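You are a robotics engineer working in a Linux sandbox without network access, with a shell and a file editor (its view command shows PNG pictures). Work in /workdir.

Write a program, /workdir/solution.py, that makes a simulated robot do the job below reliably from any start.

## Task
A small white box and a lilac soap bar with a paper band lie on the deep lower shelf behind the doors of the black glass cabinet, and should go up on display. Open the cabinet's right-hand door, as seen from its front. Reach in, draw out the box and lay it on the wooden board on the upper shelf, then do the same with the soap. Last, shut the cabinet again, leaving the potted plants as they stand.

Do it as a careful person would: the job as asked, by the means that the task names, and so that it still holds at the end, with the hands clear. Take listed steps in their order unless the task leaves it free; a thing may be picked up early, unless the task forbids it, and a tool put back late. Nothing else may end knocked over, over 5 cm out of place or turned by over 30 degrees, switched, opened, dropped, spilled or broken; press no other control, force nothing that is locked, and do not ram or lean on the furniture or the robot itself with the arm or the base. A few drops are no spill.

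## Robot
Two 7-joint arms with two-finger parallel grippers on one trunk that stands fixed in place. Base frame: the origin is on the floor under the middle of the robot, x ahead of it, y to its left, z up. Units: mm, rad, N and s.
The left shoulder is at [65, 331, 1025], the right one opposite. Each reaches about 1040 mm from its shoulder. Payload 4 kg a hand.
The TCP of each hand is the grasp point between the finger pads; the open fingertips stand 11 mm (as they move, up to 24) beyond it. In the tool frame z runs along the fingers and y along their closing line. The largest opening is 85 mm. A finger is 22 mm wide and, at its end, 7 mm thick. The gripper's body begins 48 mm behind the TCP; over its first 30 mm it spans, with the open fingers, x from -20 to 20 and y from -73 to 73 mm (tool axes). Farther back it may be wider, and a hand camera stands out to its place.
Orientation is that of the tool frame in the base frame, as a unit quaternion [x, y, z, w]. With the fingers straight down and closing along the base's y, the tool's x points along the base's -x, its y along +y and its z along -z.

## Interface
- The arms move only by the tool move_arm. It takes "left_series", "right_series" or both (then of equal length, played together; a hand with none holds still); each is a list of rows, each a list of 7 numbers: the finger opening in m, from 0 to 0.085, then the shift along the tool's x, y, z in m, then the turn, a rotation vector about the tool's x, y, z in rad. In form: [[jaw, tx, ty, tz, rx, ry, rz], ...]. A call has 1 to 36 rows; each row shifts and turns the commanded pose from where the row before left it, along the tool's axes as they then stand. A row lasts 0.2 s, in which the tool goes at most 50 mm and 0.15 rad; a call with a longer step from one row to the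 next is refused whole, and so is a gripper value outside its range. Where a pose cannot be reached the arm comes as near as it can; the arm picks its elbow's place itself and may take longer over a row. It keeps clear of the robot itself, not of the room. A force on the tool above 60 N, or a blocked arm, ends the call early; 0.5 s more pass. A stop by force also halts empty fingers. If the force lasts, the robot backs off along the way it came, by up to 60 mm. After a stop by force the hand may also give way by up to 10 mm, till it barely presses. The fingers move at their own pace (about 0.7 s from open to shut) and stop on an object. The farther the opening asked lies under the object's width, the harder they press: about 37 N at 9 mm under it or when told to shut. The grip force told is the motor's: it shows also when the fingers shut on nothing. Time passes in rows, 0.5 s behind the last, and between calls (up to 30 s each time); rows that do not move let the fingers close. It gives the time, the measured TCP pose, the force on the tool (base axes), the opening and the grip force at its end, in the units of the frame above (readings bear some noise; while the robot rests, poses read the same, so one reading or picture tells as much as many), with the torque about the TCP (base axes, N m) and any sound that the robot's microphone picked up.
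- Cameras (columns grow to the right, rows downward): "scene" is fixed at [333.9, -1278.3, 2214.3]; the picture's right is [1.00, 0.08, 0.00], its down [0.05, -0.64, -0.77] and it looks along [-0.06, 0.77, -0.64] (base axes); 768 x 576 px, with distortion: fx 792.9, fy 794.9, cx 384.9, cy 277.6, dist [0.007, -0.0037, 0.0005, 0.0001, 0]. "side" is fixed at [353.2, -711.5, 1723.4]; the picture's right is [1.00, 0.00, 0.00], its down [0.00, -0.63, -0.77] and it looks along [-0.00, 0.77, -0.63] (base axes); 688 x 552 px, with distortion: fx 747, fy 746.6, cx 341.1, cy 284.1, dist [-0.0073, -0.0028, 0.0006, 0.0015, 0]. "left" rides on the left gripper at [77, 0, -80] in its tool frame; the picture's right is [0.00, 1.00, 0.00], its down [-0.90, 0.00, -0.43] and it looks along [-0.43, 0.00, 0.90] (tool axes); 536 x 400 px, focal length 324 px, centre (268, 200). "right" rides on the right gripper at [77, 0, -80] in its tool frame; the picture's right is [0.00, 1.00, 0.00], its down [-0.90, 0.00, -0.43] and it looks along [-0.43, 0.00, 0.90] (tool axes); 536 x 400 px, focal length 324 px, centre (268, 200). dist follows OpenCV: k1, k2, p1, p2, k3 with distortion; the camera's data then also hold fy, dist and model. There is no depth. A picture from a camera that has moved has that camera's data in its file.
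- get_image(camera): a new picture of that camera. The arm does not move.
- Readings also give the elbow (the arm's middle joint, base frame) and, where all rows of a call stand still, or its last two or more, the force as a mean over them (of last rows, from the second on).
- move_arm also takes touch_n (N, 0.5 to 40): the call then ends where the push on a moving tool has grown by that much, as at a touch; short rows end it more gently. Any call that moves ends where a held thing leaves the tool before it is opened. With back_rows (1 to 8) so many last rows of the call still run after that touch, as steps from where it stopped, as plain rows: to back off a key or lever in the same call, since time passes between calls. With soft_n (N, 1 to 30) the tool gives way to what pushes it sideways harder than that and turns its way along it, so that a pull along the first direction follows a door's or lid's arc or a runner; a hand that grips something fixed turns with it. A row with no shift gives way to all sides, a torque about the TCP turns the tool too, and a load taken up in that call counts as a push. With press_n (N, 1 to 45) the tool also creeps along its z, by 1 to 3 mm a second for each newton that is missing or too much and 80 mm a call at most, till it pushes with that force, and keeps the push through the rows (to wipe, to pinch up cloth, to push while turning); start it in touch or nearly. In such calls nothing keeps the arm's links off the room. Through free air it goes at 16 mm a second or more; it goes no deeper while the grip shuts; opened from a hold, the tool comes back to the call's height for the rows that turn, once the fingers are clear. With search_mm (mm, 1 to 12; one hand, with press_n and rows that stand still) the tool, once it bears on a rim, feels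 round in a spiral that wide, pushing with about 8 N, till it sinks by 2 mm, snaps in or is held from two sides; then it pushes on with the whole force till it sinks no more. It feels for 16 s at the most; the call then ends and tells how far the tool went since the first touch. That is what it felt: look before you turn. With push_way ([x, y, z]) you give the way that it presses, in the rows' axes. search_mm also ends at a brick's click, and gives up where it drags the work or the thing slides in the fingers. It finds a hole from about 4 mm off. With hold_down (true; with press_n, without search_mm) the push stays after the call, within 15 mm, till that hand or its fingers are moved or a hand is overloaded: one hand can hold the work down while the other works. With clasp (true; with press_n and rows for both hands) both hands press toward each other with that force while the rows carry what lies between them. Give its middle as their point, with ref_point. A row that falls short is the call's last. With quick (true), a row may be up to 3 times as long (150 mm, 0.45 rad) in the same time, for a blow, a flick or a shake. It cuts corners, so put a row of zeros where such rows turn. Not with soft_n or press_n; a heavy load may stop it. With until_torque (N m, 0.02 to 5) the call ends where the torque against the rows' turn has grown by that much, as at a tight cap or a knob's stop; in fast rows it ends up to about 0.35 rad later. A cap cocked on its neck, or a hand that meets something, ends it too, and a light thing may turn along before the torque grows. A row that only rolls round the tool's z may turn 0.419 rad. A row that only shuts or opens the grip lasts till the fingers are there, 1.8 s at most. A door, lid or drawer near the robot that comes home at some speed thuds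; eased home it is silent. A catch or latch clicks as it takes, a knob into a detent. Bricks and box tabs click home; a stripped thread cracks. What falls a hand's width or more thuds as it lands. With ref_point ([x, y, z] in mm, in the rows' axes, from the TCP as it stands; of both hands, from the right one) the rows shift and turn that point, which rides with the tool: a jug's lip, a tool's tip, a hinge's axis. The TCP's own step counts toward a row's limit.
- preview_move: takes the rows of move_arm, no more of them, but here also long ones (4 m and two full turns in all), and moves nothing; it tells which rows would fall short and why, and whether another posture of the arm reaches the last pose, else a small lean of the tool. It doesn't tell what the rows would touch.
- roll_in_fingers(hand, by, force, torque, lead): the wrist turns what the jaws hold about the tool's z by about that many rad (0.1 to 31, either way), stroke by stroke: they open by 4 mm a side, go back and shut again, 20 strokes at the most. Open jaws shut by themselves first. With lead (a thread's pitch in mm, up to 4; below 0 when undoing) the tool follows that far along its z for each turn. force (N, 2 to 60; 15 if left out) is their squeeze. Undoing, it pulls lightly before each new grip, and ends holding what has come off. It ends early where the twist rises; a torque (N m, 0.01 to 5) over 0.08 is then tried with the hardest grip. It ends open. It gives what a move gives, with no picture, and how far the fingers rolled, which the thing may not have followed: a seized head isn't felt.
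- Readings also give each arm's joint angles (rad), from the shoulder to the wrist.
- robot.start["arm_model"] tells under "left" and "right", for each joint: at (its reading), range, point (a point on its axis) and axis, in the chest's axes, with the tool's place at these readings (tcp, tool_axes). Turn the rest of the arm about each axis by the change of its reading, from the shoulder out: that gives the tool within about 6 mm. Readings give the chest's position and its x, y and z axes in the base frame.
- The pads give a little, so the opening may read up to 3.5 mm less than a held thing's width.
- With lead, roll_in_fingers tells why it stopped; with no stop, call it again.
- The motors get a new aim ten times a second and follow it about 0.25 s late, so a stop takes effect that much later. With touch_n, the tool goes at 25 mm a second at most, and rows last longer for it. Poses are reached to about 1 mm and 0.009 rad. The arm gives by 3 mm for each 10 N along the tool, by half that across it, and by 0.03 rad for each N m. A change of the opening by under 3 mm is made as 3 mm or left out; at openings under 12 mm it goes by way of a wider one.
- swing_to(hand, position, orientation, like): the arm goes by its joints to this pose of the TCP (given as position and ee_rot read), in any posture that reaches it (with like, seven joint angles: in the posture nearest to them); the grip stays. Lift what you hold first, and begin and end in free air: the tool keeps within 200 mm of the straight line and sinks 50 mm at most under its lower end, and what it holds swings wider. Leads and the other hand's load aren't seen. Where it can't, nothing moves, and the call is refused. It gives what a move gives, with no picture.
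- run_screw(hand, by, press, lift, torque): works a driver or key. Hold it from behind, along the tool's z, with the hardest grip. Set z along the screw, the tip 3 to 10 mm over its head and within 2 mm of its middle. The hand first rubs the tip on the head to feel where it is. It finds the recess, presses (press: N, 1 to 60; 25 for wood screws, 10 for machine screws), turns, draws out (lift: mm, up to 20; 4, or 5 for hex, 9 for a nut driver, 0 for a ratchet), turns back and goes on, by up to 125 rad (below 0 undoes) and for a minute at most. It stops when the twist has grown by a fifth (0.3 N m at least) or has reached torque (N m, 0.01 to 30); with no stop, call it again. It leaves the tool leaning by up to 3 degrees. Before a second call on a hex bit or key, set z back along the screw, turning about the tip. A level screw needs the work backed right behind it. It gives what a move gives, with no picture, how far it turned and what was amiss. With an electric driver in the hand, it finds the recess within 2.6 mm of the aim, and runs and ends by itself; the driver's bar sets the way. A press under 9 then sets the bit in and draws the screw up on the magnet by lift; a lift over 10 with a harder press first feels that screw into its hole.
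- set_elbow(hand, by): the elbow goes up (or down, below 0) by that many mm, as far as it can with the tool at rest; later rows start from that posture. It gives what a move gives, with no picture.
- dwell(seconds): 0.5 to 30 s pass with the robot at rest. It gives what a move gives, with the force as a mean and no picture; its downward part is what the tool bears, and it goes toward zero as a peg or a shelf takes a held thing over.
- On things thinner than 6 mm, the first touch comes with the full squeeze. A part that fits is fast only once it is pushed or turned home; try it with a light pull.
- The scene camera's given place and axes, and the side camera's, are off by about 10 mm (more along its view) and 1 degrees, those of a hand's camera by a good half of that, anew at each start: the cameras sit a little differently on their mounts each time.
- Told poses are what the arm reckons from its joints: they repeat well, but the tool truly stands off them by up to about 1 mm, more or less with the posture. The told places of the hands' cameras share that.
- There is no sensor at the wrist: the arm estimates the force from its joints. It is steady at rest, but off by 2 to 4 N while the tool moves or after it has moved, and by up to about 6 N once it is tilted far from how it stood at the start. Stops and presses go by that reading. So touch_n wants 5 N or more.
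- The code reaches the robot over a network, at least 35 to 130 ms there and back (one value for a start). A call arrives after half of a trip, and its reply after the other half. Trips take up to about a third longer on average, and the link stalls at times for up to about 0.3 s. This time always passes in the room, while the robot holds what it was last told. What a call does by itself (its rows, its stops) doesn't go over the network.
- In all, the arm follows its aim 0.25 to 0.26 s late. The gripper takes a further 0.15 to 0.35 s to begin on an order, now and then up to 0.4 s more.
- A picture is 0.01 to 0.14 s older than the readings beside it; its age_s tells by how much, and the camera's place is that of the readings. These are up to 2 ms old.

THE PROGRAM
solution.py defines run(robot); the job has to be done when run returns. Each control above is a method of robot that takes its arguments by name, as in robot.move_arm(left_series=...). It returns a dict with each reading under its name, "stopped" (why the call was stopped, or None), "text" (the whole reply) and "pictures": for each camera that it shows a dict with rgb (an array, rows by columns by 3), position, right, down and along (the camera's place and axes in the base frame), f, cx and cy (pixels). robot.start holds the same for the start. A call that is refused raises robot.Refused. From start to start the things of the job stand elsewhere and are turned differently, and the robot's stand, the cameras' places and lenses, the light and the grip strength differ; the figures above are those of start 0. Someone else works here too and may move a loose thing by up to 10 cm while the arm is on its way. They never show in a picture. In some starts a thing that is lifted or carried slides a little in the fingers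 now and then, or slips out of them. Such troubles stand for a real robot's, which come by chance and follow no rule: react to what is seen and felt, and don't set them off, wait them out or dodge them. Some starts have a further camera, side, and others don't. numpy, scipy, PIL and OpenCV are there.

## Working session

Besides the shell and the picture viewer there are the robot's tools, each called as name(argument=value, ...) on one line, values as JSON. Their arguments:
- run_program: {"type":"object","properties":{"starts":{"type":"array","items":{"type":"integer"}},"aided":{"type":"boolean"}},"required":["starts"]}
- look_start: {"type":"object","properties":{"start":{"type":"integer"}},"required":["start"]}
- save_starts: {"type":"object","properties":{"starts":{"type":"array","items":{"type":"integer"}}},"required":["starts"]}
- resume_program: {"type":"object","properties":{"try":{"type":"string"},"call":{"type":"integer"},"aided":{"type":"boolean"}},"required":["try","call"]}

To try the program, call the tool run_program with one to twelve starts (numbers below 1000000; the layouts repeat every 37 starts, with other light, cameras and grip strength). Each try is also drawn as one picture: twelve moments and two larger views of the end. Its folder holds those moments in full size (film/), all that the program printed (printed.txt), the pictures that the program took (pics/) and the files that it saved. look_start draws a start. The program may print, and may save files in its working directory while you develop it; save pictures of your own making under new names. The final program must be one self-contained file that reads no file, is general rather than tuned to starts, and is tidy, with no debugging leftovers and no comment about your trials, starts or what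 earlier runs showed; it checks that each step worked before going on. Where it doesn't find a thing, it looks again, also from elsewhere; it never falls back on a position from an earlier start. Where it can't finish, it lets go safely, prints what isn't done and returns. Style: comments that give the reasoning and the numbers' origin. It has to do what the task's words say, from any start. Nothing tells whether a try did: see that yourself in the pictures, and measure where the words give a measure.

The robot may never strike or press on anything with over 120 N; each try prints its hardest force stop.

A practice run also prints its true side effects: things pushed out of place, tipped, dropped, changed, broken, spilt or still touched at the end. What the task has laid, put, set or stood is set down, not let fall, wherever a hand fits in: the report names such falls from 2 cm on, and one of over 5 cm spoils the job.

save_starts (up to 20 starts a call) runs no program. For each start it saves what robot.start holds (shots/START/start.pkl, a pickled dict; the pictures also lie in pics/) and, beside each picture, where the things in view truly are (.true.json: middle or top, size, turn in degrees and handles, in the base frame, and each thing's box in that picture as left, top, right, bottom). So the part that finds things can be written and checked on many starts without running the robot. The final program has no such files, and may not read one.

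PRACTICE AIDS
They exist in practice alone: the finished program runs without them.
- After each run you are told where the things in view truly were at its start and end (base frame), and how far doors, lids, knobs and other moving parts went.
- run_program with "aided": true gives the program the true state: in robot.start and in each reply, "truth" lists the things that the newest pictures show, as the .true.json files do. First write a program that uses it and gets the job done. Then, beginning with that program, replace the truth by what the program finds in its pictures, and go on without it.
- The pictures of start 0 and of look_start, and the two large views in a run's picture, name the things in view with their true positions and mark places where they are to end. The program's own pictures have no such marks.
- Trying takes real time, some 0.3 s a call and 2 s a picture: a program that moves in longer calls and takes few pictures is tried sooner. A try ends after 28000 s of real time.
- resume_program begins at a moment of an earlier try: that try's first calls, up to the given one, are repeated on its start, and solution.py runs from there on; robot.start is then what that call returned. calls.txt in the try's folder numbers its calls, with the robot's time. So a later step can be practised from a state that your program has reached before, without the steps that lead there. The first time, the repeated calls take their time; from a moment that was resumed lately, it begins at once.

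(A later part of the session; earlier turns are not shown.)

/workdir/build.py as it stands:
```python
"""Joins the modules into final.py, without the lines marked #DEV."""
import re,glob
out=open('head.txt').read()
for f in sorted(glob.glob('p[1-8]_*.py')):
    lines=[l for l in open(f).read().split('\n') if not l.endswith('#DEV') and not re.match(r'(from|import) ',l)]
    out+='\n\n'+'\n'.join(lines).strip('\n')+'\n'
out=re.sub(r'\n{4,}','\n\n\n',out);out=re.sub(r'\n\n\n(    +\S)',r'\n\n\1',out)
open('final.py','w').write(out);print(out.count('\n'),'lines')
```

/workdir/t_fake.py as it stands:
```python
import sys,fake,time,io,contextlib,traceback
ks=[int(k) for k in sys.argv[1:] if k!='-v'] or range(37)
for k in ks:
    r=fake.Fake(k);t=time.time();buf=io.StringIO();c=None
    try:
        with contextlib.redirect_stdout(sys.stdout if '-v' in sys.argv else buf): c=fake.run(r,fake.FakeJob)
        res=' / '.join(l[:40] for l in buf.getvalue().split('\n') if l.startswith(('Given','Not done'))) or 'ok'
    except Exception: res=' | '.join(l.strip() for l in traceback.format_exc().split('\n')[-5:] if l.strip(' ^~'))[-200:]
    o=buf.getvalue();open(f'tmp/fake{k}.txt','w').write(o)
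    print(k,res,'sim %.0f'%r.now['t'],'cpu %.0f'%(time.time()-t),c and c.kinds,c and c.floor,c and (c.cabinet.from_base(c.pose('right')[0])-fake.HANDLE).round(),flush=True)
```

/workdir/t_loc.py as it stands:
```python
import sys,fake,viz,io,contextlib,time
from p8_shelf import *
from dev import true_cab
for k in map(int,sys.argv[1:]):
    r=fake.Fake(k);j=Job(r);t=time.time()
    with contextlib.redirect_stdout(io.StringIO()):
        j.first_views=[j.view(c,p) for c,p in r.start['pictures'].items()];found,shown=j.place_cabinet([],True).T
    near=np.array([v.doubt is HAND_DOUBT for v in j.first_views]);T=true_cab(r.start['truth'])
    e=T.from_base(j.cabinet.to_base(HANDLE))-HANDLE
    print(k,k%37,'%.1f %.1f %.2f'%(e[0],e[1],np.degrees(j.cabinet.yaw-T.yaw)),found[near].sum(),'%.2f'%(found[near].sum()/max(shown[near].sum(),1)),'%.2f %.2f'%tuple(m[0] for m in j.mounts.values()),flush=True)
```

```bash
cd /workdir && export OMP_NUM_THREADS=1 && (python3 -W error t_loc.py 0 5 6 7 9 10 16 24 34 2069 1079 > tmp/loc.txt 2>&1 &) ; MOVE=1 timeout 570 python3 t_fake.py 0 5 6 7 9 10 16 24 2>&1 | tail -30; cat tmp/loc.txt; awk 'length>128 && !/#DEV$/' p*_*.py
```

```text
0 ok sim 165 cpu 21 d!dgg!g ['9/51 14s tilt 0', '7/49 13s tilt 0'] [-102. -102.   22.]
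5 ok sim 159 cpu 19 d!dgg!g ['9/55 15s tilt 0', '8/51 14s tilt 0'] [-60. -59.  22.]
6 ok sim 221 cpu 40 d!ddddgg!g~ ['9/48 13s tilt 0', '8/121 19s tilt 7'] [-100. -100.   24.]
7 ok sim 181 cpu 19 d!dgd!dg ['10/52 14s tilt 0', '9/48 13s tilt 0'] [-103. -102.   20.]
9 ok sim 165 cpu 17 d!dgg!g ['9/44 12s tilt 0', '8/56 15s tilt 0'] [-103. -102.   20.]
10 ok sim 233 cpu 22 g!dgd!dg ['9/49 13s tilt 0', '9/45 13s tilt 0'] [-101. -101.   24.]
16 ok sim 167 cpu 23 g!dgg!g~ ['9/52 14s tilt 0', '8/75 19s tilt 16'] [-103. -102.   21.]
24 ok sim 163 cpu 22 d!dddgg!g ['9/45 13s tilt 0', '8/45 13s tilt 0'] [-103. -102.   20.]
Exception ignored in: <_io.FileIO name='shots/0/start.pkl' mode='rb' closefd=True>
Traceback (most recent call last):
  File "/workdir/viz.py", line 4, in load
    def load(s): return pickle.load(open(f'shots/{s}/start.pkl','rb'))
ResourceWarning: unclosed file <_io.BufferedReader name='shots/0/start.pkl'>
Exception ignored in: <_io.FileIO name='shots/0/pics/000_side.true.json' mode='rb' closefd=True>
Traceback (most recent call last):
  File "/workdir/viz.py", line 8, in truth
    for t in json.load(open(f))['things']: T[(t['name'],tuple(t['centre']))]=t
ResourceWarning: unclosed file <_io.TextIOWrapper name='shots/0/pics/000_side.true.json' mode='r' encoding='UTF-8'>
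Exception ignored in: <_io.FileIO name='shots/0/pics/000_scene.true.json' mode='rb' closefd=True>
Traceback (most recent call last):
  File "/workdir/viz.py", line 8, in truth
    for t in json.load(open(f))['things']: T[(t['name'],tuple(t['centre']))]=t
ResourceWarning: unclosed file <_io.TextIOWrapper name='shots/0/pics/000_scene.true.json' mode='r' encoding='UTF-8'>
Exception ignored in: <_io.FileIO name='shots/0/pics/000_right.true.json' mode='rb' closefd=True>
Traceback (most recent call last):
  File "/workdir/viz.py", line 8, in truth
    for t in json.load(open(f))['things']: T[(t['name'],tuple(t['centre']))]=t
ResourceWarning: unclosed file <_io.TextIOWrapper name='shots/0/pics/000_right.true.json' mode='r' encoding='UTF-8'>
Exception ignored in: <_io.FileIO name='shots/0/pics/000_left.true.json' mode='rb' closefd=True>
Traceback (most recent call last):
  File "/workdir/viz.py", line 8, in truth
    for t in json.load(open(f))['things']: T[(t['name'],tuple(t['centre']))]=t
ResourceWarning: unclosed file <_io.TextIOWrapper name='shots/0/pics/000_left.true.json' mode='r' encoding='UTF-8'>
0 0 0.6 0.3 0.04 646 0.86 0.95 0.85
Exception ignored in: <_io.FileIO name='shots/5/start.pkl' mode='rb' closefd=True>
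Traceback (most recent call last):
  File "/workdir/viz.py", line 4, in load
    def load(s): return pickle.load(open(f'shots/{s}/start.pkl','rb'))
ResourceWarning: unclosed file <_io.BufferedReader name='shots/5/start.pkl'>
Exception ignored in: <_io.FileIO name='shots/5/pics/000_side.true.json' mode='rb' closefd=True>
Traceback (most recent call last):
  File "/workdir/viz.py", line 8, in truth
    for t in json.load(open(f))['things']: T[(t['name'],tuple(t['centre']))]=t
ResourceWarning: unclosed file <_io.TextIOWrapper name='shots/5/pics/000_side.true.json' mode='r' encoding='UTF-8'>
Exception ignored in: <_io.FileIO name='shots/5/pics/000_scene.true.json' mode='rb' closefd=True>
Traceback (most recent call last):
  File "/workdir/viz.py", line 8, in truth
    for t in json.load(open(f))['things']: T[(t['name'],tuple(t['centre']))]=t
ResourceWarning: unclosed file <_io.TextIOWrapper name='shots/5/pics/000_scene.true.json' mode='r' encoding='UTF-8'>
Exception ignored in: <_io.FileIO name='shots/5/pics/000_right.true.json' mode='rb' closefd=True>
Traceback (most recent call last):
  File "/workdir/viz.py", line 8, in truth
    for t in json.load(open(f))['things']: T[(t['name'],tuple(t['centre']))]=t
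ResourceWarning: unclosed file <_io.TextIOWrapper name='shots/5/pics/000_right.true.json' mode='r' encoding='UTF-8'>
Exception ignored in: <_io.FileIO name='shots/5/pics/000_left.true.json' mode='rb' closefd=True>
Traceback (most recent call last):
  File "/workdir/viz.py", line 8, in truth
    for t in json.load(open(f))['things']: T[(t['name'],tuple(t['centre']))]=t
ResourceWarning: unclosed file <_io.TextIOWrapper name='shots/5/pics/000_left.true.json' mode='r' encoding='UTF-8'>
5 5 0.3 0.1 -0.00 657 0.88 0.97 0.94
Exception ignored in: <_io.FileIO name='shots/6/start.pkl' mode='rb' closefd=True>
Traceback (most recent call last):
  File "/workdir/viz.py", line 4, in load
    def load(s): return pickle.load(open(f'shots/{s}/start.pkl','rb'))
ResourceWarning: unclosed file <_io.BufferedReader name='shots/6/start.pkl'>
Exception ignored in: <_io.FileIO name='shots/6/pics/000_side.true.json' mode='rb' closefd=True>
Traceback (most recent call last):
  File "/workdir/viz.py", line 8, in truth
    for t in json.load(open(f))['things']: T[(t['name'],tuple(t['centre']))]=t
ResourceWarning: unclosed file <_io.TextIOWrapper name='shots/6/pics/000_side.true.json' mode='r' encoding='UTF-8'>
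Exception ignored in: <_io.FileIO name='shots/6/pics/000_scene.true.json' mode='rb' closefd=True>
Traceback (most recent call last):
  File "/workdir/viz.py", line 8, in truth
    for t in json.load(open(f))['things']: T[(t['name'],tuple(t['centre']))]=t
ResourceWarning: unclosed file <_io.TextIOWrapper name='shots/6/pics/000_scene.true.json' mode='r' encoding='UTF-8'>
Exception ignored in: <_io.FileIO name='shots/6/pics/000_right.true.json' mode='rb' closefd=True>
Traceback (most recent call last):
  File "/workdir/viz.py", line 8, in truth
    for t in json.load(open(f))['things']: T[(t['name'],tuple(t['centre']))]=t
ResourceWarning: unclosed file <_io.TextIOWrapper name='shots/6/pics/000_right.true.json' mode='r' encoding='UTF-8'>
Exception ignored in: <_io.FileIO name='shots/6/pics/000_left.true.json' mode='rb' closefd=True>
Traceback (most recent call last):
  File "/workdir/viz.py", line 8, in truth
    for t in json.load(open(f))['things']: T[(t['name'],tuple(t['centre']))]=t
ResourceWarning: unclosed file <_io.TextIOWrapper name='shots/6/pics/000_left.true.json' mode='r' encoding='UTF-8'>
6 6 1.5 -0.1 -0.05 548 0.83 0.99 0.90
Exception ignored in: <_io.FileIO name='shots/7/start.pkl' mode='rb' closefd=True>
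Traceback (most recent call last):
  File "/workdir/viz.py", line 4, in load
    def load(s): return pickle.load(open(f'shots/{s}/start.pkl','rb'))
ResourceWarning: unclosed file <_io.BufferedReader name='shots/7/start.pkl'>
Exception ignored in: <_io.FileIO name='shots/7/pics/000_side.true.json' mode='rb' closefd=True>
Traceback (most recent call last):
  File "/workdir/viz.py", line 8, in truth
    for t in json.load(open(f))['things']: T[(t['name'],tuple(t['centre']))]=t
ResourceWarning: unclosed file <_io.TextIOWrapper name='shots/7/pics/000_side.true.json' mode='r' encoding='UTF-8'>
Exception ignored in: <_io.FileIO name='shots/7/pics/000_scene.true.json' mode='rb' closefd=True>
Traceback (most recent call last):
  File "/workdir/viz.py", line 8, in truth
    for t in json.load(open(f))['things']: T[(t['name'],tuple(t['centre']))]=t
ResourceWarning: unclosed file <_io.TextIOWrapper name='shots/7/pics/000_scene.true.json' mode='r' encoding='UTF-8'>
Exception ignored in: <_io.FileIO name='shots/7/pics/000_right.true.json' mode='rb' closefd=True>
Traceback (most recent call last):
  File "/workdir/viz.py", line 8, in truth
    for t in json.load(open(f))['things']: T[(t['name'],tuple(t['centre']))]=t
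ResourceWarning: unclosed file <_io.TextIOWrapper name='shots/7/pics/000_right.true.json' mode='r' encoding='UTF-8'>
Exception ignored in: <_io.FileIO name='shots/7/pics/000_left.true.json' mode='rb' closefd=True>
Traceback (most recent call last):
  File "/workdir/viz.py", line 8, in truth
    for t in json.load(open(f))['things']: T[(t['name'],tuple(t['centre']))]=t
ResourceWarning: unclosed file <_io.TextIOWrapper name='shots/7/pics/000_left.true.json' mode='r' encoding='UTF-8'>
7 7 -0.7 -1.0 0.11 675 0.88 0.94 0.92
Exception ignored in: <_io.FileIO name='shots/9/start.pkl' mode='rb' closefd=True>
Traceback (most recent call last):
  File "/workdir/viz.py", line 4, in load
    def load(s): return pickle.load(open(f'shots/{s}/start.pkl','rb'))
ResourceWarning: unclosed file <_io.BufferedReader name='shots/9/start.pkl'>
Exception ignored in: <_io.FileIO name='shots/9/pics/000_side.true.json' mode='rb' closefd=True>
Traceback (most recent call last):
  File "/workdir/viz.py", line 8, in truth
    for t in json.load(open(f))['things']: T[(t['name'],tuple(t['centre']))]=t
ResourceWarning: unclosed file <_io.TextIOWrapper name='shots/9/pics/000_side.true.json' mode='r' encoding='UTF-8'>
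Exception ignored in: <_io.FileIO name='shots/9/pics/000_scene.true.json' mode='rb' closefd=True>
Traceback (most recent call last):
  File "/workdir/viz.py", line 8, in truth
    for t in json.load(open(f))['things']: T[(t['name'],tuple(t['centre']))]=t
ResourceWarning: unclosed file <_io.TextIOWrapper name='shots/9/pics/000_scene.true.json' mode='r' encoding='UTF-8'>
Exception ignored in: <_io.FileIO name='shots/9/pics/000_right.true.json' mode='rb' closefd=True>
Traceback (most recent call last):
  File "/workdir/viz.py", line 8, in truth
    for t in json.load(open(f))['things']: T[(t['name'],tuple(t['centre']))]=t
ResourceWarning: unclosed file <_io.TextIOWrapper name='shots/9/pics/000_right.true.json' mode='r' encoding='UTF-8'>
Exception ignored in: <_io.FileIO name='shots/9/pics/000_left.true.json' mode='rb' closefd=True>
Traceback (most recent call last):
  File "/workdir/viz.py", line 8, in truth
    for t in json.load(open(f))['things']: T[(t['name'],tuple(t['centre']))]=t
ResourceWarning: unclosed file <_io.TextIOWrapper name='shots/9/pics/000_left.true.json' mode='r' encoding='UTF-8'>
9 9 -1.1 -2.1 0.10 162 0.80 0.91 0.92
Exception ignored in: <_io.FileIO name='shots/10/start.pkl' mode='rb' closefd=True>
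Traceback (most recent call last):
  File "/workdir/viz.py", line 4, in load
    def load(s): return pickle.load(open(f'shots/{s}/start.pkl','rb'))
ResourceWarning: unclosed file <_io.BufferedReader name='shots/10/start.pkl'>
Exception ignored in: <_io.FileIO name='shots/10/pics/000_side.true.json' mode='rb' closefd=True>
Traceback (most recent call last):
  File "/workdir/viz.py", line 8, in truth
    for t in json.load(open(f))['things']: T[(t['name'],tuple(t['centre']))]=t
ResourceWarning: unclosed file <_io.TextIOWrapper name='shots/10/pics/000_side.true.json' mode='r' encoding='UTF-8'>
Exception ignored in: <_io.FileIO name='shots/10/pics/000_scene.true.json' mode='rb' closefd=True>
Traceback (most recent call last):
  File "/workdir/viz.py", line 8, in truth
    for t in json.load(open(f))['things']: T[(t['name'],tuple(t['centre']))]=t
ResourceWarning: unclosed file <_io.TextIOWrapper name='shots/10/pics/000_scene.true.json' mode='r' encoding='UTF-8'>
Exception ignored in: <_io.FileIO name='shots/10/pics/000_right.true.json' mode='rb' closefd=True>
Traceback (most recent call last):
  File "/workdir/viz.py", line 8, in truth
    for t in json.load(open(f))['things']: T[(t['name'],tuple(t['centre']))]=t
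ResourceWarning: unclosed file <_io.TextIOWrapper name='shots/10/pics/000_right.true.json' mode='r' encoding='UTF-8'>
Exception ignored in: <_io.FileIO name='shots/10/pics/000_left.true.json' mode='rb' closefd=True>
Traceback (most recent call last):
  File "/workdir/viz.py", line 8, in truth
    for t in json.load(open(f))['things']: T[(t['name'],tuple(t['centre']))]=t
ResourceWarning: unclosed file <_io.TextIOWrapper name='shots/10/pics/000_left.true.json' mode='r' encoding='UTF-8'>
10 10 -0.7 -1.0 0.02 809 0.90 0.92 0.95
Exception ignored in: <_io.FileIO name='shots/16/start.pkl' mode='rb' closefd=True>
Traceback (most recent call last):
  File "/workdir/viz.py", line 4, in load
    def load(s): return pickle.load(open(f'shots/{s}/start.pkl','rb'))
ResourceWarning: unclosed file <_io.BufferedReader name='shots/16/start.pkl'>
Exception ignored in: <_io.FileIO name='shots/16/pics/000_side.true.json' mode='rb' closefd=True>
Traceback (most recent call last):
  File "/workdir/viz.py", line 8, in truth
    for t in json.load(open(f))['things']: T[(t['name'],tuple(t['centre']))]=t
ResourceWarning: unclosed file <_io.TextIOWrapper name='shots/16/pics/000_side.true.json' mode='r' encoding='UTF-8'>
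Exception ignored in: <_io.FileIO name='shots/16/pics/000_scene.true.json' mode='rb' closefd=True>
Traceback (most recent call last):
  File "/workdir/viz.py", line 8, in truth
    for t in json.load(open(f))['things']: T[(t['name'],tuple(t['centre']))]=t
ResourceWarning: unclosed file <_io.TextIOWrapper name='shots/16/pics/000_scene.true.json' mode='r' encoding='UTF-8'>
Exception ignored in: <_io.FileIO name='shots/16/pics/000_right.true.json' mode='rb' closefd=True>
Traceback (most recent call last):
  File "/workdir/viz.py", line 8, in truth
    for t in json.load(open(f))['things']: T[(t['name'],tuple(t['centre']))]=t
ResourceWarning: unclosed file <_io.TextIOWrapper name='shots/16/pics/000_right.true.json' mode='r' encoding='UTF-8'>
Exception ignored in: <_io.FileIO name='shots/16/pics/000_left.true.json' mode='rb' closefd=True>
Traceback (most recent call last):
  File "/workdir/viz.py", line 8, in truth
    for t in json.load(open(f))['things']: T[(t['name'],tuple(t['centre']))]=t
ResourceWarning: unclosed file <_io.TextIOWrapper name='shots/16/pics/000_left.true.json' mode='r' encoding='UTF-8'>
16 16 0.3 -0.5 0.23 573 0.80 0.96 0.90
Exception ignored in: <_io.FileIO name='shots/24/start.pkl' mode='rb' closefd=True>
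Traceback (most recent call last):
  File "/workdir/viz.py", line 4, in load
    def load(s): return pickle.load(open(f'shots/{s}/start.pkl','rb'))
ResourceWarning: unclosed file <_io.BufferedReader name='shots/24/start.pkl'>
Exception ignored in: <_io.FileIO name='shots/24/pics/000_side.true.json' mode='rb' closefd=True>
Traceback (most recent call last):
  File "/workdir/viz.py", line 8, in truth
    for t in json.load(open(f))['things']: T[(t['name'],tuple(t['centre']))]=t
ResourceWarning: unclosed file <_io.TextIOWrapper name='shots/24/pics/000_side.true.json' mode='r' encoding='UTF-8'>
Exception ignored in: <_io.FileIO name='shots/24/pics/000_scene.true.json' mode='rb' closefd=True>
Traceback (most recent call last):
  File "/workdir/viz.py", line 8, in truth
    for t in json.load(open(f))['things']: T[(t['name'],tuple(t['centre']))]=t
ResourceWarning: unclosed file <_io.TextIOWrapper name='shots/24/pics/000_scene.true.json' mode='r' encoding='UTF-8'>
Exception ignored in: <_io.FileIO name='shots/24/pics/000_right.true.json' mode='rb' closefd=True>
Traceback (most recent call last):
  File "/workdir/viz.py", line 8, in truth
    for t in json.load(open(f))['things']: T[(t['name'],tuple(t['centre']))]=t
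ResourceWarning: unclosed file <_io.TextIOWrapper name='shots/24/pics/000_right.true.json' mode='r' encoding='UTF-8'>
Exception ignored in: <_io.FileIO name='shots/24/pics/000_left.true.json' mode='rb' closefd=True>
Traceback (most recent call last):
  File "/workdir/viz.py", line 8, in truth
    for t in json.load(open(f))['things']: T[(t['name'],tuple(t['centre']))]=t
ResourceWarning: unclosed file <_io.TextIOWrapper name='shots/24/pics/000_left.true.json' mode='r' encoding='UTF-8'>
24 24 0.4 -0.1 0.00 526 0.86 0.88 0.94
Exception ignored in: <_io.FileIO name='shots/34/start.pkl' mode='rb' closefd=True>
Traceback (most recent call last):
  File "/workdir/viz.py", line 4, in load
    def load(s): return pickle.load(open(f'shots/{s}/start.pkl','rb'))
ResourceWarning: unclosed file <_io.BufferedReader name='shots/34/start.pkl'>
Exception ignored in: <_io.FileIO name='shots/34/pics/000_side.true.json' mode='rb' closefd=True>
Traceback (most recent call last):
  File "/workdir/viz.py", line 8, in truth
    for t in json.load(open(f))['things']: T[(t['name'],tuple(t['centre']))]=t
ResourceWarning: unclosed file <_io.TextIOWrapper name='shots/34/pics/000_side.true.json' mode='r' encoding='UTF-8'>
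Exception ignored in: <_io.FileIO name='shots/34/pics/000_scene.true.json' mode='rb' closefd=True>
Traceback (most recent call last):
  File "/workdir/viz.py", line 8, in truth
    for t in json.load(open(f))['things']: T[(t['name'],tuple(t['centre']))]=t
ResourceWarning: unclosed file <_io.TextIOWrapper name='shots/34/pics/000_scene.true.json' mode='r' encoding='UTF-8'>
Exception ignored in: <_io.FileIO name='shots/34/pics/000_right.true.json' mode='rb' closefd=True>
Traceback (most recent call last):
  File "/workdir/viz.py", line 8, in truth
    for t in json.load(open(f))['things']: T[(t['name'],tuple(t['centre']))]=t
ResourceWarning: unclosed file <_io.TextIOWrapper name='shots/34/pics/000_right.true.json' mode='r' encoding='UTF-8'>
Exception ignored in: <_io.FileIO name='shots/34/pics/000_left.true.json' mode='rb' closefd=True>
Traceback (most recent call last):
  File "/workdir/viz.py", line 8, in truth
    for t in json.load(open(f))['things']: T[(t['name'],tuple(t['centre']))]=t
ResourceWarning: unclosed file <_io.TextIOWrapper name='shots/34/pics/000_left.true.json' mode='r' encoding='UTF-8'>
34 34 0.8 -1.1 -0.03 736 0.90 0.95 0.94
Exception ignored in: <_io.FileIO name='shots/2069/start.pkl' mode='rb' closefd=True>
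Traceback (most recent call last):
  File "/workdir/viz.py", line 4, in load
    def load(s): return pickle.load(open(f'shots/{s}/start.pkl','rb'))
ResourceWarning: unclosed file <_io.BufferedReader name='shots/2069/start.pkl'>
Exception ignored in: <_io.FileIO name='shots/2069/pics/000_side.true.json' mode='rb' closefd=True>
Traceback (most recent call last):
  File "/workdir/viz.py", line 8, in truth
    for t in json.load(open(f))['things']: T[(t['name'],tuple(t['centre']))]=t
ResourceWarning: unclosed file <_io.TextIOWrapper name='shots/2069/pics/000_side.true.json' mode='r' encoding='UTF-8'>
Exception ignored in: <_io.FileIO name='shots/2069/pics/000_scene.true.json' mode='rb' closefd=True>
Traceback (most recent call last):
  File "/workdir/viz.py", line 8, in truth
    for t in json.load(open(f))['things']: T[(t['name'],tuple(t['centre']))]=t
ResourceWarning: unclosed file <_io.TextIOWrapper name='shots/2069/pics/000_scene.true.json' mode='r' encoding='UTF-8'>
Exception ignored in: <_io.FileIO name='shots/2069/pics/000_right.true.json' mode='rb' closefd=True>
Traceback (most recent call last):
  File "/workdir/viz.py", line 8, in truth
    for t in json.load(open(f))['things']: T[(t['name'],tuple(t['centre']))]=t
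ResourceWarning: unclosed file <_io.TextIOWrapper name='shots/2069/pics/000_right.true.json' mode='r' encoding='UTF-8'>
Exception ignored in: <_io.FileIO name='shots/2069/pics/000_left.true.json' mode='rb' closefd=True>
Traceback (most recent call last):
  File "/workdir/viz.py", line 8, in truth
    for t in json.load(open(f))['things']: T[(t['name'],tuple(t['centre']))]=t
ResourceWarning: unclosed file <_io.TextIOWrapper name='shots/2069/pics/000_left.true.json' mode='r' encoding='UTF-8'>
2069 34 -0.0 -0.8 -0.03 810 0.85 0.97 0.94
Exception ignored in: <_io.FileIO name='shots/1079/start.pkl' mode='rb' closefd=True>
Traceback (most recent call last):
  File "/workdir/viz.py", line 4, in load
    def load(s): return pickle.load(open(f'shots/{s}/start.pkl','rb'))
ResourceWarning: unclosed file <_io.BufferedReader name='shots/1079/start.pkl'>
Exception ignored in: <_io.FileIO name='shots/1079/pics/000_side.true.json' mode='rb' closefd=True>
Traceback (most recent call last):
  File "/workdir/viz.py", line 8, in truth
    for t in json.load(open(f))['things']: T[(t['name'],tuple(t['centre']))]=t
ResourceWarning: unclosed file <_io.TextIOWrapper name='shots/1079/pics/000_side.true.json' mode='r' encoding='UTF-8'>
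Exception ignored in: <_io.FileIO name='shots/1079/pics/000_scene.true.json' mode='rb' closefd=True>
Traceback (most recent call last):
  File "/workdir/viz.py", line 8, in truth
    for t in json.load(open(f))['things']: T[(t['name'],tuple(t['centre']))]=t
ResourceWarning: unclosed file <_io.TextIOWrapper name='shots/1079/pics/000_scene.true.json' mode='r' encoding='UTF-8'>
Exception ignored in: <_io.FileIO name='shots/1079/pics/000_right.true.json' mode='rb' closefd=True>
Traceback (most recent call last):
  File "/workdir/viz.py", line 8, in truth
    for t in json.load(open(f))['things']: T[(t['name'],tuple(t['centre']))]=t
ResourceWarning: unclosed file <_io.TextIOWrapper name='shots/1079/pics/000_right.true.json' mode='r' encoding='UTF-8'>
Exception ignored in: <_io.FileIO name='shots/1079/pics/000_left.true.json' mode='rb' closefd=True>
Traceback (most recent call last):
  File "/workdir/viz.py", line 8, in truth
    for t in json.load(open(f))['things']: T[(t['name'],tuple(t['centre']))]=t
ResourceWarning: unclosed file <_io.TextIOWrapper name='shots/1079/pics/000_left.true.json' mode='r' encoding='UTF-8'>
1079 6 1.5 -0.2 -0.06 544 0.81 0.96 0.96
```

```bash
cd /workdir && python3 build.py && python3 -m py_compile final.py && cp final.py solution.py && cp p*_*.py final.py old/ctx7/
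cat tmp/meas.py; python3 tmp/meas.py <<'E'
114 650 -74 1076 -1 633 -41 -54 607 2 1076 176
115 759 159 1076 -176 764 125 -94 756 69 1076 -96
117 525 -330 1076 -27 568 -306 -2 643 -290 1076 -99
118 736 226 1076 48 727 157 47 700 129 1076 8
119 818 152 1076 171 767 144 158 717 144 1076 -175
120 638 348 1076 -123 670 306 127 702 274 1076 45
121 838 -63 1076 15 818 -109 16 769 -126 1076 177
122 690 -123 1076 178 666 -85 -40 647 -42 1076 -23
124 821 -20 1076 -4 782 -49 179 717 -42 1076 88
125 692 128 1076 -164 701 169 -128 720 224 1076 -73
E
```

```text
2148 lines
"""usage: lines 'start bx by bz byaw  Bx By Byaw  sx sy sz syaw'"""
import sys,numpy as np
def rot(a): a=np.radians(a);return np.array([[np.cos(a),-np.sin(a)],[np.sin(a),np.cos(a)]])
C=np.array([(1,1),(1,-1),(-1,-1),(-1,1)])/2
def pts(c,a,s):
    k=(C*s)@rot(a).T+c;return np.concatenate([np.linspace(k[i],k[(i+1)%4],30) for i in range(4)])
for l in sys.stdin:
    if not l.strip(): continue
    k,bx,by,bz,ba,Bx,By,Ba,sx,sy,sz,sa=map(float,l.split())
    b,s=pts((bx,by),ba,(100,40)),pts((sx,sy),sa,(74.5,50))
    ins=lambda p:(np.array([109.5,69.6])-np.abs((p-(Bx,By))@rot(Ba))).min()
    print(int(k),'box inset %.0f z %.0f | soap inset %.0f z %.0f | gap %.0f'%(ins(b),bz,ins(s),sz,np.linalg.norm(b[:,None]-s,axis=2).min()))
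114 box inset 12 z 1076 | soap inset 16 z 1076 | gap 28
115 box inset 10 z 1076 | soap inset 15 z 1076 | gap 29
117 box inset 5 z 1076 | soap inset 6 z 1076 | gap 36
118 box inset 3 z 1076 | soap inset 26 z 1076 | gap 19
119 box inset 12 z 1076 | soap inset 12 z 1076 | gap 11
120 box inset 15 z 1076 | soap inset 23 z 1076 | gap 43
121 box inset 10 z 1076 | soap inset 14 z 1076 | gap 7
122 box inset 9 z 1076 | soap inset 14 z 1076 | gap 23
124 box inset 17 z 1076 | soap inset 19 z 1076 | gap 28
125 box inset 6 z 1076 | soap inset 6 z 1076 | gap 27
```

run_program(starts=[126,127,128,129,130,131,132,133,134,135,136,137])

```text
start 126: the program ran to its end; ended at 205 s after 94 calls; force stops 0; side effects: none; picture: runs/041_start126/film.png
truly, at the start (base frame, mm): glass plant cabinet near door middle [579.0, -98.0, 1047.0], turned to 0.0 degrees (shut 0.0, open 105.0); tape refill box middle [790.0, -53.0, 756.0], turned 1.0 degrees; serving board middle [800.0, -111.0, 1056.0], turned 152.0 degrees; lavender soap middle [800.0, -124.0, 756.0], turned 18.0 degrees; glass plant cabinet far door middle [579.0, 238.0, 1047.0], turned to 0.0 degrees (shut 0.0, open 105.0); tiny pilea middle [663.0, 206.0, 1100.0], turned -45.0 degrees; tiny fern middle [758.0, 80.0, 1105.0], turned -43.0 degrees; tiny fern middle [689.0, 326.0, 1107.0], turned 160.0 degrees
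truly, at the end (base frame, mm): glass plant cabinet near door middle [579.0, -98.0, 1047.0], turned to 0.0 degrees (shut 0.0, open 105.0); tape refill box middle [848.0, -120.0, 1076.0], turned -15.0 degrees; serving board middle [800.0, -111.0, 1056.0], turned 152.0 degrees; lavender soap middle [747.0, -97.0, 1076.0], turned -24.0 degrees; glass plant cabinet far door middle [579.0, 238.0, 1047.0], turned to -0.0 degrees (shut 0.0, open 105.0); tiny pilea middle [663.0, 206.0, 1100.0], turned -45.0 degrees; tiny fern middle [758.0, 80.0, 1105.0], turned -43.0 degrees; tiny pothos middle [682.0, 79.0, 795.0], turned 51.0 degrees; tiny fern middle [689.0, 326.0, 1107.0], turned 160.0 degrees; glass tube middle [109.0, 663.0, 768.0], turned 0.0 degrees
truly, parts that move: glass plant cabinet near door turns from 0 (shut) to 105 (open) degrees: 0 at the start, 0 to 100.2 on the way, 0 at the end; glass plant cabinet far door turns from 0 (shut) to 105 (open) degrees: 0 at the start, 0 to 0 on the way, -0 at the end
Done: box and soap lie on the board, and the door is shut.

start 127: the program ran to its end; ended at 209 s after 80 calls; force stops 0; side effects: none; picture: runs/041_start127/film.png
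truly, at the start (base frame, mm): glass plant cabinet near door middle [549.0, 340.0, 1047.0], turned to 0.0 degrees (shut 0.0, open 105.0); tape refill box middle [697.0, 555.0, 756.0], turned 45.0 degrees; serving board middle [818.0, 477.0, 1056.0], turned 49.0 degrees; lavender soap middle [806.0, 503.0, 756.0], turned -12.0 degrees; glass plant cabinet far door middle [312.0, 577.0, 1047.0], turned to 0.0 degrees (shut 0.0, open 105.0); tiny pilea middle [409.0, 630.0, 1100.0], turned 0.0 degrees; tiny fern middle [566.0, 608.0, 1105.0], turned 2.0 degrees; tiny fern middle [343.0, 734.0, 1107.0], turned -155.0 degrees
truly, at the end (base frame, mm): glass plant cabinet near door middle [549.0, 340.0, 1047.0], turned to -0.0 degrees (shut 0.0, open 105.0); tape refill box middle [823.0, 531.0, 1076.0], turned 48.0 degrees; serving board middle [818.0, 477.0, 1056.0], turned 49.0 degrees; lavender soap middle [791.0, 438.0, 1076.0], turned 26.0 degrees; glass plant cabinet far door middle [312.0, 577.0, 1047.0], turned to 0.0 degrees (shut 0.0, open 105.0); tiny pilea middle [409.0, 630.0, 1100.0], turned 0.0 degrees; tiny fern middle [566.0, 608.0, 1105.0], turned 2.0 degrees; tiny pothos middle [513.0, 553.0, 795.0], turned 96.0 degrees
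truly, parts that move: glass plant cabinet near door turns from 0 (shut) to 105 (open) degrees: 0 at the start, 0 to 90.7 on the way, -0 at the end; glass plant cabinet far door turns from 0 (shut) to 105 (open) degrees: 0 at the start, 0 to 0 on the way, 0 at the end
Done: box and soap lie on the board, and the door is shut.

start 128: the program ran to its end; ended at 216 s after 98 calls; force stops 0; side effects: none; picture: runs/041_start128/film.png
truly, at the start (base frame, mm): glass plant cabinet near door middle [529.0, -48.0, 1047.0], turned to 0.0 degrees (shut 0.0, open 105.0); tape refill box middle [794.0, -6.0, 756.0], turned -166.0 degrees; serving board middle [727.0, -99.0, 1056.0], turned 26.0 degrees; lavender soap middle [759.0, -116.0, 756.0], turned -71.0 degrees; glass plant cabinet far door middle [529.0, 288.0, 1047.0], turned to 0.0 degrees (shut 0.0, open 105.0); tiny pilea middle [635.0, 256.0, 1100.0], turned -45.0 degrees; tiny fern middle [730.0, 130.0, 1105.0], turned -43.0 degrees; tiny fern middle [662.0, 376.0, 1107.0], turned 160.0 degrees
truly, at the end (base frame, mm): glass plant cabinet near door middle [529.0, -48.0, 1047.0], turned to -0.0 degrees (shut 0.0, open 105.0); tape refill box middle [763.0, -74.0, 1076.0], turned 163.0 degrees; serving board middle [727.0, -99.0, 1056.0], turned 26.0 degrees; lavender soap middle [681.0, -128.0, 1076.0], turned -103.0 degrees; glass plant cabinet far door middle [529.0, 288.0, 1047.0], turned to 0.0 degrees (shut 0.0, open 105.0); tiny pilea middle [635.0, 256.0, 1100.0], turned -45.0 degrees; tiny fern middle [730.0, 130.0, 1105.0], turned -43.0 degrees; tiny pothos middle [654.0, 129.0, 795.0], turned 51.0 degrees; tiny fern middle [662.0, 376.0, 1107.0], turned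 160.0 degrees
truly, parts that move: glass plant cabinet near door turns from 0 (shut) to 105 (open) degrees: 0 at the start, 0 to 90.2 on the way, -0 at the end; glass plant cabinet far door turns from 0 (shut) to 105 (open) degrees: 0 at the start, 0 to 0 on the way, 0 at the end
Done: box and soap lie on the board, and the door is shut.

start 129: the program ran to its end; ended at 203 s after 79 calls; force stops 0; side effects: none; picture: runs/041_start129/film.png
truly, at the start (base frame, mm): glass plant cabinet near door middle [479.0, 2.0, 1047.0], turned to 0.0 degrees (shut 0.0, open 105.0); tape refill box middle [705.0, 39.0, 756.0], turned -5.0 degrees; serving board middle [726.0, -31.0, 1056.0], turned -103.0 degrees; lavender soap middle [670.0, -76.0, 756.0], turned -126.0 degrees; glass plant cabinet far door middle [479.0, 338.0, 1047.0], turned to 0.0 degrees (shut 0.0, open 105.0); tiny pilea middle [577.0, 306.0, 1100.0], turned -45.0 degrees; tiny fern middle [604.0, 426.0, 1107.0], turned 160.0 degrees; tiny fern middle [672.0, 180.0, 1105.0], turned -43.0 degrees
truly, at the end (base frame, mm): glass plant cabinet near door middle [479.0, 2.0, 1047.0], turned to 0.0 degrees (shut 0.0, open 105.0); tape refill box middle [731.0, 12.0, 1076.0], turned -1.0 degrees; serving board middle [726.0, -31.0, 1056.0], turned -103.0 degrees; lavender soap middle [682.0, -78.0, 1076.0], turned -105.0 degrees; glass plant cabinet far door middle [479.0, 338.0, 1047.0], turned to 0.0 degrees (shut 0.0, open 105.0); tiny pilea middle [577.0, 306.0, 1100.0], turned -45.0 degrees; tiny fern middle [672.0, 180.0, 1105.0], turned -43.0 degrees; tiny pothos middle [596.0, 179.0, 795.0], turned 51.0 degrees
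truly, parts that move: glass plant cabinet near door turns from 0 (shut) to 105 (open) degrees: 0 at the start, 0 to 90 on the way, 0 at the end; glass plant cabinet far door turns from 0 (shut) to 105 (open) degrees: 0 at the start, 0 to 0 on the way, 0 at the end
Done: box and soap lie on the board, and the door is shut.

start 130: the program ran to its end; ended at 202 s after 89 calls; force stops 0; side effects: none; picture: runs/041_start130/film.png
truly, at the start (base frame, mm): glass plant cabinet near door middle [514.0, 163.0, 1047.0], turned to 0.0 degrees (shut 0.0, open 105.0); tape refill box middle [670.0, 404.0, 756.0], turned -91.0 degrees; serving board middle [631.0, 201.0, 1056.0], turned -55.0 degrees; lavender soap middle [762.0, 333.0, 756.0], turned 63.0 degrees; tiny pothos middle [495.0, 422.0, 795.0], turned 96.0 degrees
truly, at the end (base frame, mm): glass plant cabinet near door middle [514.0, 163.0, 1047.0], turned to -0.0 degrees (shut 0.0, open 105.0); tape refill box middle [601.0, 246.0, 1076.0], turned -145.0 degrees; serving board middle [631.0, 201.0, 1056.0], turned -55.0 degrees; lavender soap middle [665.0, 180.0, 1076.0], turned 24.0 degrees; glass plant cabinet far door middle [277.0, 400.0, 1047.0], turned to 0.0 degrees (shut 0.0, open 105.0); tiny pilea middle [391.0, 499.0, 1100.0], turned 0.0 degrees; tiny fern middle [549.0, 477.0, 1105.0], turned 2.0 degrees
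truly, parts that move: glass plant cabinet near door turns from 0 (shut) to 105 (open) degrees: 0 at the start, 0 to 90 on the way, -0 at the end; glass plant cabinet far door turns from 0 (shut) to 105 (open) degrees: 0 at the start, 0 to 0 on the way, 0 at the end
Done: box and soap lie on the board, and the door is shut.

start 131: the program ran to its end; ended at 214 s after 91 calls; force stops 0; side effects: none; picture: runs/041_start131/film.png
truly, at the start (base frame, mm): glass plant cabinet near door middle [549.0, 128.0, 1047.0], turned to 0.0 degrees (shut 0.0, open 105.0); tape refill box middle [689.0, 362.0, 756.0], turned -21.0 degrees; serving board middle [679.0, 185.0, 1056.0], turned 114.0 degrees; lavender soap middle [807.0, 293.0, 756.0], turned 55.0 degrees; glass plant cabinet far door middle [312.0, 365.0, 1047.0], turned to 0.0 degrees (shut 0.0, open 105.0); tiny pilea middle [413.0, 421.0, 1100.0], turned 0.0 degrees; tiny fern middle [570.0, 399.0, 1105.0], turned 2.0 degrees; tiny fern middle [347.0, 526.0, 1107.0], turned -155.0 degrees
truly, at the end (base frame, mm): glass plant cabinet near door middle [549.0, 128.0, 1047.0], turned to 0.0 degrees (shut 0.0, open 105.0); tape refill box middle [655.0, 235.0, 1076.0], turned 19.0 degrees; serving board middle [679.0, 185.0, 1056.0], turned 114.0 degrees; lavender soap middle [702.0, 159.0, 1076.0], turned 30.0 degrees; glass plant cabinet far door middle [312.0, 365.0, 1047.0], turned to 0.0 degrees (shut 0.0, open 105.0); tiny pilea middle [413.0, 421.0, 1100.0], turned 0.0 degrees; tiny fern middle [570.0, 399.0, 1105.0], turned 2.0 degrees; tiny pothos middle [516.0, 345.0, 795.0], turned 96.0 degrees
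truly, parts that move: glass plant cabinet near door turns from 0 (shut) to 105 (open) degrees: 0 at the start, 0 to 90.4 on the way, 0 at the end; glass plant cabinet far door turns from 0 (shut) to 105 (open) degrees: 0 at the start, 0 to 0 on the way, 0 at the end
Done: box and soap lie on the board, and the door is shut.

start 132: the program ran to its end; ended at 231 s after 100 calls; force stops 0; side effects: none; picture: runs/041_start132/film.png
truly, at the start (base frame, mm): glass plant cabinet near door middle [529.0, -48.0, 1047.0], turned to 0.0 degrees (shut 0.0, open 105.0); tape refill box middle [805.0, -9.0, 756.0], turned -47.0 degrees; serving board middle [777.0, -41.0, 1056.0], turned 171.0 degrees; lavender soap middle [773.0, -110.0, 756.0], turned 0.0 degrees; glass plant cabinet far door middle [529.0, 288.0, 1047.0], turned to 0.0 degrees (shut 0.0, open 105.0); tiny pilea middle [624.0, 256.0, 1100.0], turned -45.0 degrees; tiny fern middle [650.0, 376.0, 1107.0], turned 160.0 degrees; tiny fern middle [719.0, 130.0, 1105.0], turned -43.0 degrees
truly, at the end (base frame, mm): glass plant cabinet near door middle [529.0, -48.0, 1047.0], turned to 0.0 degrees (shut 0.0, open 105.0); tape refill box middle [818.0, -82.0, 1076.0], turned -9.0 degrees; serving board middle [777.0, -41.0, 1056.0], turned 171.0 degrees; lavender soap middle [732.0, -21.0, 1076.0], turned 13.0 degrees; glass plant cabinet far door middle [529.0, 288.0, 1047.0], turned to 0.0 degrees (shut 0.0, open 105.0); tiny pilea middle [624.0, 256.0, 1100.0], turned -45.0 degrees; tiny fern middle [719.0, 130.0, 1105.0], turned -43.0 degrees; tiny pothos middle [642.0, 129.0, 795.0], turned 51.0 degrees; golden monstera middle [520.0, 136.0, 1741.0], turned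 0.0 degrees; tiny fern middle [650.0, 376.0, 1107.0], turned 160.0 degrees
truly, parts that move: glass plant cabinet near door turns from 0 (shut) to 105 (open) degrees: 0 at the start, 0 to 90.3 on the way, 0 at the end; glass plant cabinet far door turns from 0 (shut) to 105 (open) degrees: 0 at the start, 0 to 0 on the way, 0 at the end
Done: box and soap lie on the board, and the door is shut.

start 133: the program ran to its end; ended at 187 s after 78 calls; force stops 0; side effects: none; picture: runs/041_start133/film.png
truly, at the start (base frame, mm): glass plant cabinet near door middle [549.0, 128.0, 1047.0], turned to 0.0 degrees (shut 0.0, open 105.0); tape refill box middle [709.0, 331.0, 756.0], turned -136.0 degrees; serving board middle [690.0, 192.0, 1056.0], turned -36.0 degrees; lavender soap middle [790.0, 296.0, 756.0], turned 68.0 degrees; tiny pothos middle [558.0, 359.0, 795.0], turned 96.0 degrees; tiny fern middle [536.0, 514.0, 799.0], turned -4.0 degrees
truly, at the end (base frame, mm): glass plant cabinet near door middle [549.0, 128.0, 1047.0], turned to 0.0 degrees (shut 0.0, open 105.0); tape refill box middle [644.0, 226.0, 1076.0], turned -133.0 degrees; serving board middle [690.0, 192.0, 1056.0], turned -36.0 degrees; lavender soap middle [725.0, 166.0, 1076.0], turned 22.0 degrees; glass plant cabinet far door middle [312.0, 365.0, 1047.0], turned to 0.0 degrees (shut 0.0, open 105.0); tiny fern middle [612.0, 414.0, 1105.0], turned 2.0 degrees; tiny pothos middle [558.0, 359.0, 795.0], turned 96.0 degrees
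truly, parts that move: glass plant cabinet near door turns from 0 (shut) to 105 (open) degrees: 0 at the start, 0 to 90.3 on the way, 0 at the end; glass plant cabinet far door turns from 0 (shut) to 105 (open) degrees: 0 at the start, 0 to 0 on the way, 0 at the end
Done: box and soap lie on the board, and the door is shut.

start 134: the program ran to its end; ended at 191 s after 77 calls; force stops 0; side effects: none; picture: runs/041_start134/film.png
truly, at the start (base frame, mm): glass plant cabinet near door middle [549.0, 340.0, 1047.0], turned to 0.0 degrees (shut 0.0, open 105.0); tape refill box middle [738.0, 590.0, 756.0], turned -122.0 degrees; serving board middle [743.0, 557.0, 1056.0], turned -138.0 degrees; lavender soap middle [800.0, 524.0, 756.0], turned 110.0 degrees; glass plant cabinet far door middle [312.0, 577.0, 1047.0], turned to 0.0 degrees (shut 0.0, open 105.0); tiny pilea middle [424.0, 645.0, 1100.0], turned 0.0 degrees; tiny fern middle [581.0, 623.0, 1105.0], turned 2.0 degrees; tiny fern middle [358.0, 748.0, 1107.0], turned -155.0 degrees
truly, at the end (base frame, mm): glass plant cabinet near door middle [549.0, 340.0, 1047.0], turned to -0.0 degrees (shut 0.0, open 105.0); tape refill box middle [787.0, 568.0, 1076.0], turned -122.0 degrees; serving board middle [743.0, 557.0, 1056.0], turned -138.0 degrees; lavender soap middle [698.0, 504.0, 1076.0], turned 134.0 degrees; glass plant cabinet far door middle [312.0, 577.0, 1047.0], turned to 0.0 degrees (shut 0.0, open 105.0); tiny pilea middle [424.0, 645.0, 1100.0], turned 0.0 degrees; tiny fern middle [358.0, 748.0, 1107.0], turned -155.0 degrees; tiny fern middle [581.0, 623.0, 1105.0], turned 2.0 degrees; tiny pothos middle [527.0, 567.0, 795.0], turned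 96.0 degrees
truly, parts that move: glass plant cabinet near door turns from 0 (shut) to 105 (open) degrees: 0 at the start, 0 to 90.1 on the way, -0 at the end; glass plant cabinet far door turns from 0 (shut) to 105 (open) degrees: 0 at the start, 0 to 0 on the way, 0 at the end
Done: box and soap lie on the board, and the door is shut.

start 135: the program ran to its end; ended at 194 s after 85 calls; force stops 0; side effects: none; picture: runs/041_start135/film.png
truly, at the start (base frame, mm): glass plant cabinet near door middle [549.0, 199.0, 1047.0], turned to 0.0 degrees (shut 0.0, open 105.0); tape refill box middle [732.0, 462.0, 756.0], turned -156.0 degrees; serving board middle [745.0, 276.0, 1056.0], turned -121.0 degrees; lavender soap middle [791.0, 381.0, 756.0], turned -133.0 degrees; glass plant cabinet far door middle [312.0, 436.0, 1047.0], turned to 0.0 degrees (shut 0.0, open 105.0); tiny pilea middle [430.0, 509.0, 1100.0], turned 0.0 degrees; tiny fern middle [587.0, 487.0, 1105.0], turned 2.0 degrees; tiny fern middle [364.0, 613.0, 1107.0], turned -155.0 degrees; tiny pothos middle [533.0, 432.0, 795.0], turned 96.0 degrees
truly, at the end (base frame, mm): glass plant cabinet near door middle [549.0, 199.0, 1047.0], turned to 0.0 degrees (shut 0.0, open 105.0); tape refill box middle [746.0, 329.0, 1076.0], turned -131.0 degrees; serving board middle [745.0, 276.0, 1056.0], turned -121.0 degrees; lavender soap middle [712.0, 237.0, 1076.0], turned -162.0 degrees; glass plant cabinet far door middle [312.0, 436.0, 1047.0], turned to 0.0 degrees (shut 0.0, open 105.0); tiny pilea middle [430.0, 509.0, 1100.0], turned 0.0 degrees; tiny fern middle [587.0, 487.0, 1105.0], turned 2.0 degrees; tiny fern middle [364.0, 613.0, 1107.0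], turned -155.0 degrees; tiny pothos middle [533.0, 432.0, 795.0], turned 96.0 degrees
truly, parts that move: glass plant cabinet near door turns from 0 (shut) to 105 (open) degrees: 0 at the start, 0 to 90.1 on the way, 0 at the end; glass plant cabinet far door turns from 0 (shut) to 105 (open) degrees: 0 at the start, 0 to 0 on the way, 0 at the end
Done: box and soap lie on the board, and the door is shut.

start 136: the program ran to its end; ended at 227 s after 89 calls; force stops 0; side effects: none; picture: runs/041_start136/film.png
truly, at the start (base frame, mm): glass plant cabinet near door middle [549.0, 199.0, 1047.0], turned to 0.0 degrees (shut 0.0, open 105.0); tape refill box middle [721.0, 447.0, 756.0], turned 115.0 degrees; serving board middle [753.0, 332.0, 1056.0], turned 173.0 degrees; lavender soap middle [778.0, 353.0, 756.0], turned -35.0 degrees; glass plant cabinet far door middle [312.0, 436.0, 1047.0], turned to 0.0 degrees (shut 0.0, open 105.0); tiny pilea middle [455.0, 534.0, 1100.0], turned 0.0 degrees; tiny fern middle [612.0, 512.0, 1105.0], turned 2.0 degrees; tiny fern middle [390.0, 639.0, 1107.0], turned -155.0 degrees
truly, at the end (base frame, mm): glass plant cabinet near door middle [549.0, 199.0, 1047.0], turned to -0.0 degrees (shut 0.0, open 105.0); tape refill box middle [783.0, 323.0, 1076.0], turned 44.0 degrees; serving board middle [753.0, 332.0, 1056.0], turned 173.0 degrees; lavender soap middle [699.0, 351.0, 1076.0], turned -54.0 degrees; glass plant cabinet far door middle [312.0, 436.0, 1047.0], turned to 0.0 degrees (shut 0.0, open 105.0); tiny pilea middle [455.0, 534.0, 1100.0], turned 0.0 degrees; tiny fern middle [612.0, 512.0, 1105.0], turned 2.0 degrees
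truly, parts that move: glass plant cabinet near door turns from 0 (shut) to 105 (open) degrees: 0 at the start, 0 to 90.5 on the way, -0 at the end; glass plant cabinet far door turns from 0 (shut) to 105 (open) degrees: 0 at the start, 0 to 0 on the way, 0 at the end
Done: box and soap lie on the board, and the door is shut.

start 137: the program ran to its end; ended at 199 s after 83 calls; force stops 0; side effects: none; picture: runs/041_start137/film.png
truly, at the start (base frame, mm): glass plant cabinet near door middle [549.0, 128.0, 1047.0], turned to 0.0 degrees (shut 0.0, open 105.0); tape refill box middle [727.0, 380.0, 756.0], turned 114.0 degrees; serving board middle [651.0, 243.0, 1056.0], turned -161.0 degrees; lavender soap middle [801.0, 301.0, 756.0], turned -139.0 degrees; tiny pothos middle [517.0, 345.0, 795.0], turned 96.0 degrees; tiny fern middle [494.0, 499.0, 799.0], turned -4.0 degrees
truly, at the end (base frame, mm): glass plant cabinet near door middle [549.0, 128.0, 1047.0], turned to 0.0 degrees (shut 0.0, open 105.0); tape refill box middle [700.0, 243.0, 1076.0], turned 56.0 degrees; serving board middle [651.0, 243.0, 1056.0], turned -161.0 degrees; lavender soap middle [607.0, 240.0, 1076.0], turned -131.0 degrees; glass plant cabinet far door middle [312.0, 365.0, 1047.0], turned to 0.0 degrees (shut 0.0, open 105.0); tiny pilea middle [413.0, 422.0, 1100.0], turned 0.0 degrees; tiny fern middle [571.0, 400.0, 1105.0], turned 2.0 degrees; tiny pothos middle [517.0, 345.0, 795.0], turned 96.0 degrees
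truly, parts that move: glass plant cabinet near door turns from 0 (shut) to 105 (open) degrees: 0 at the start, 0 to 90.3 on the way, 0 at the end; glass plant cabinet far door turns from 0 (shut) to 105 (open) degrees: 0 at the start, 0 to 0 on the way, 0 at the end
Done: box and soap lie on the board, and the door is shut.
```

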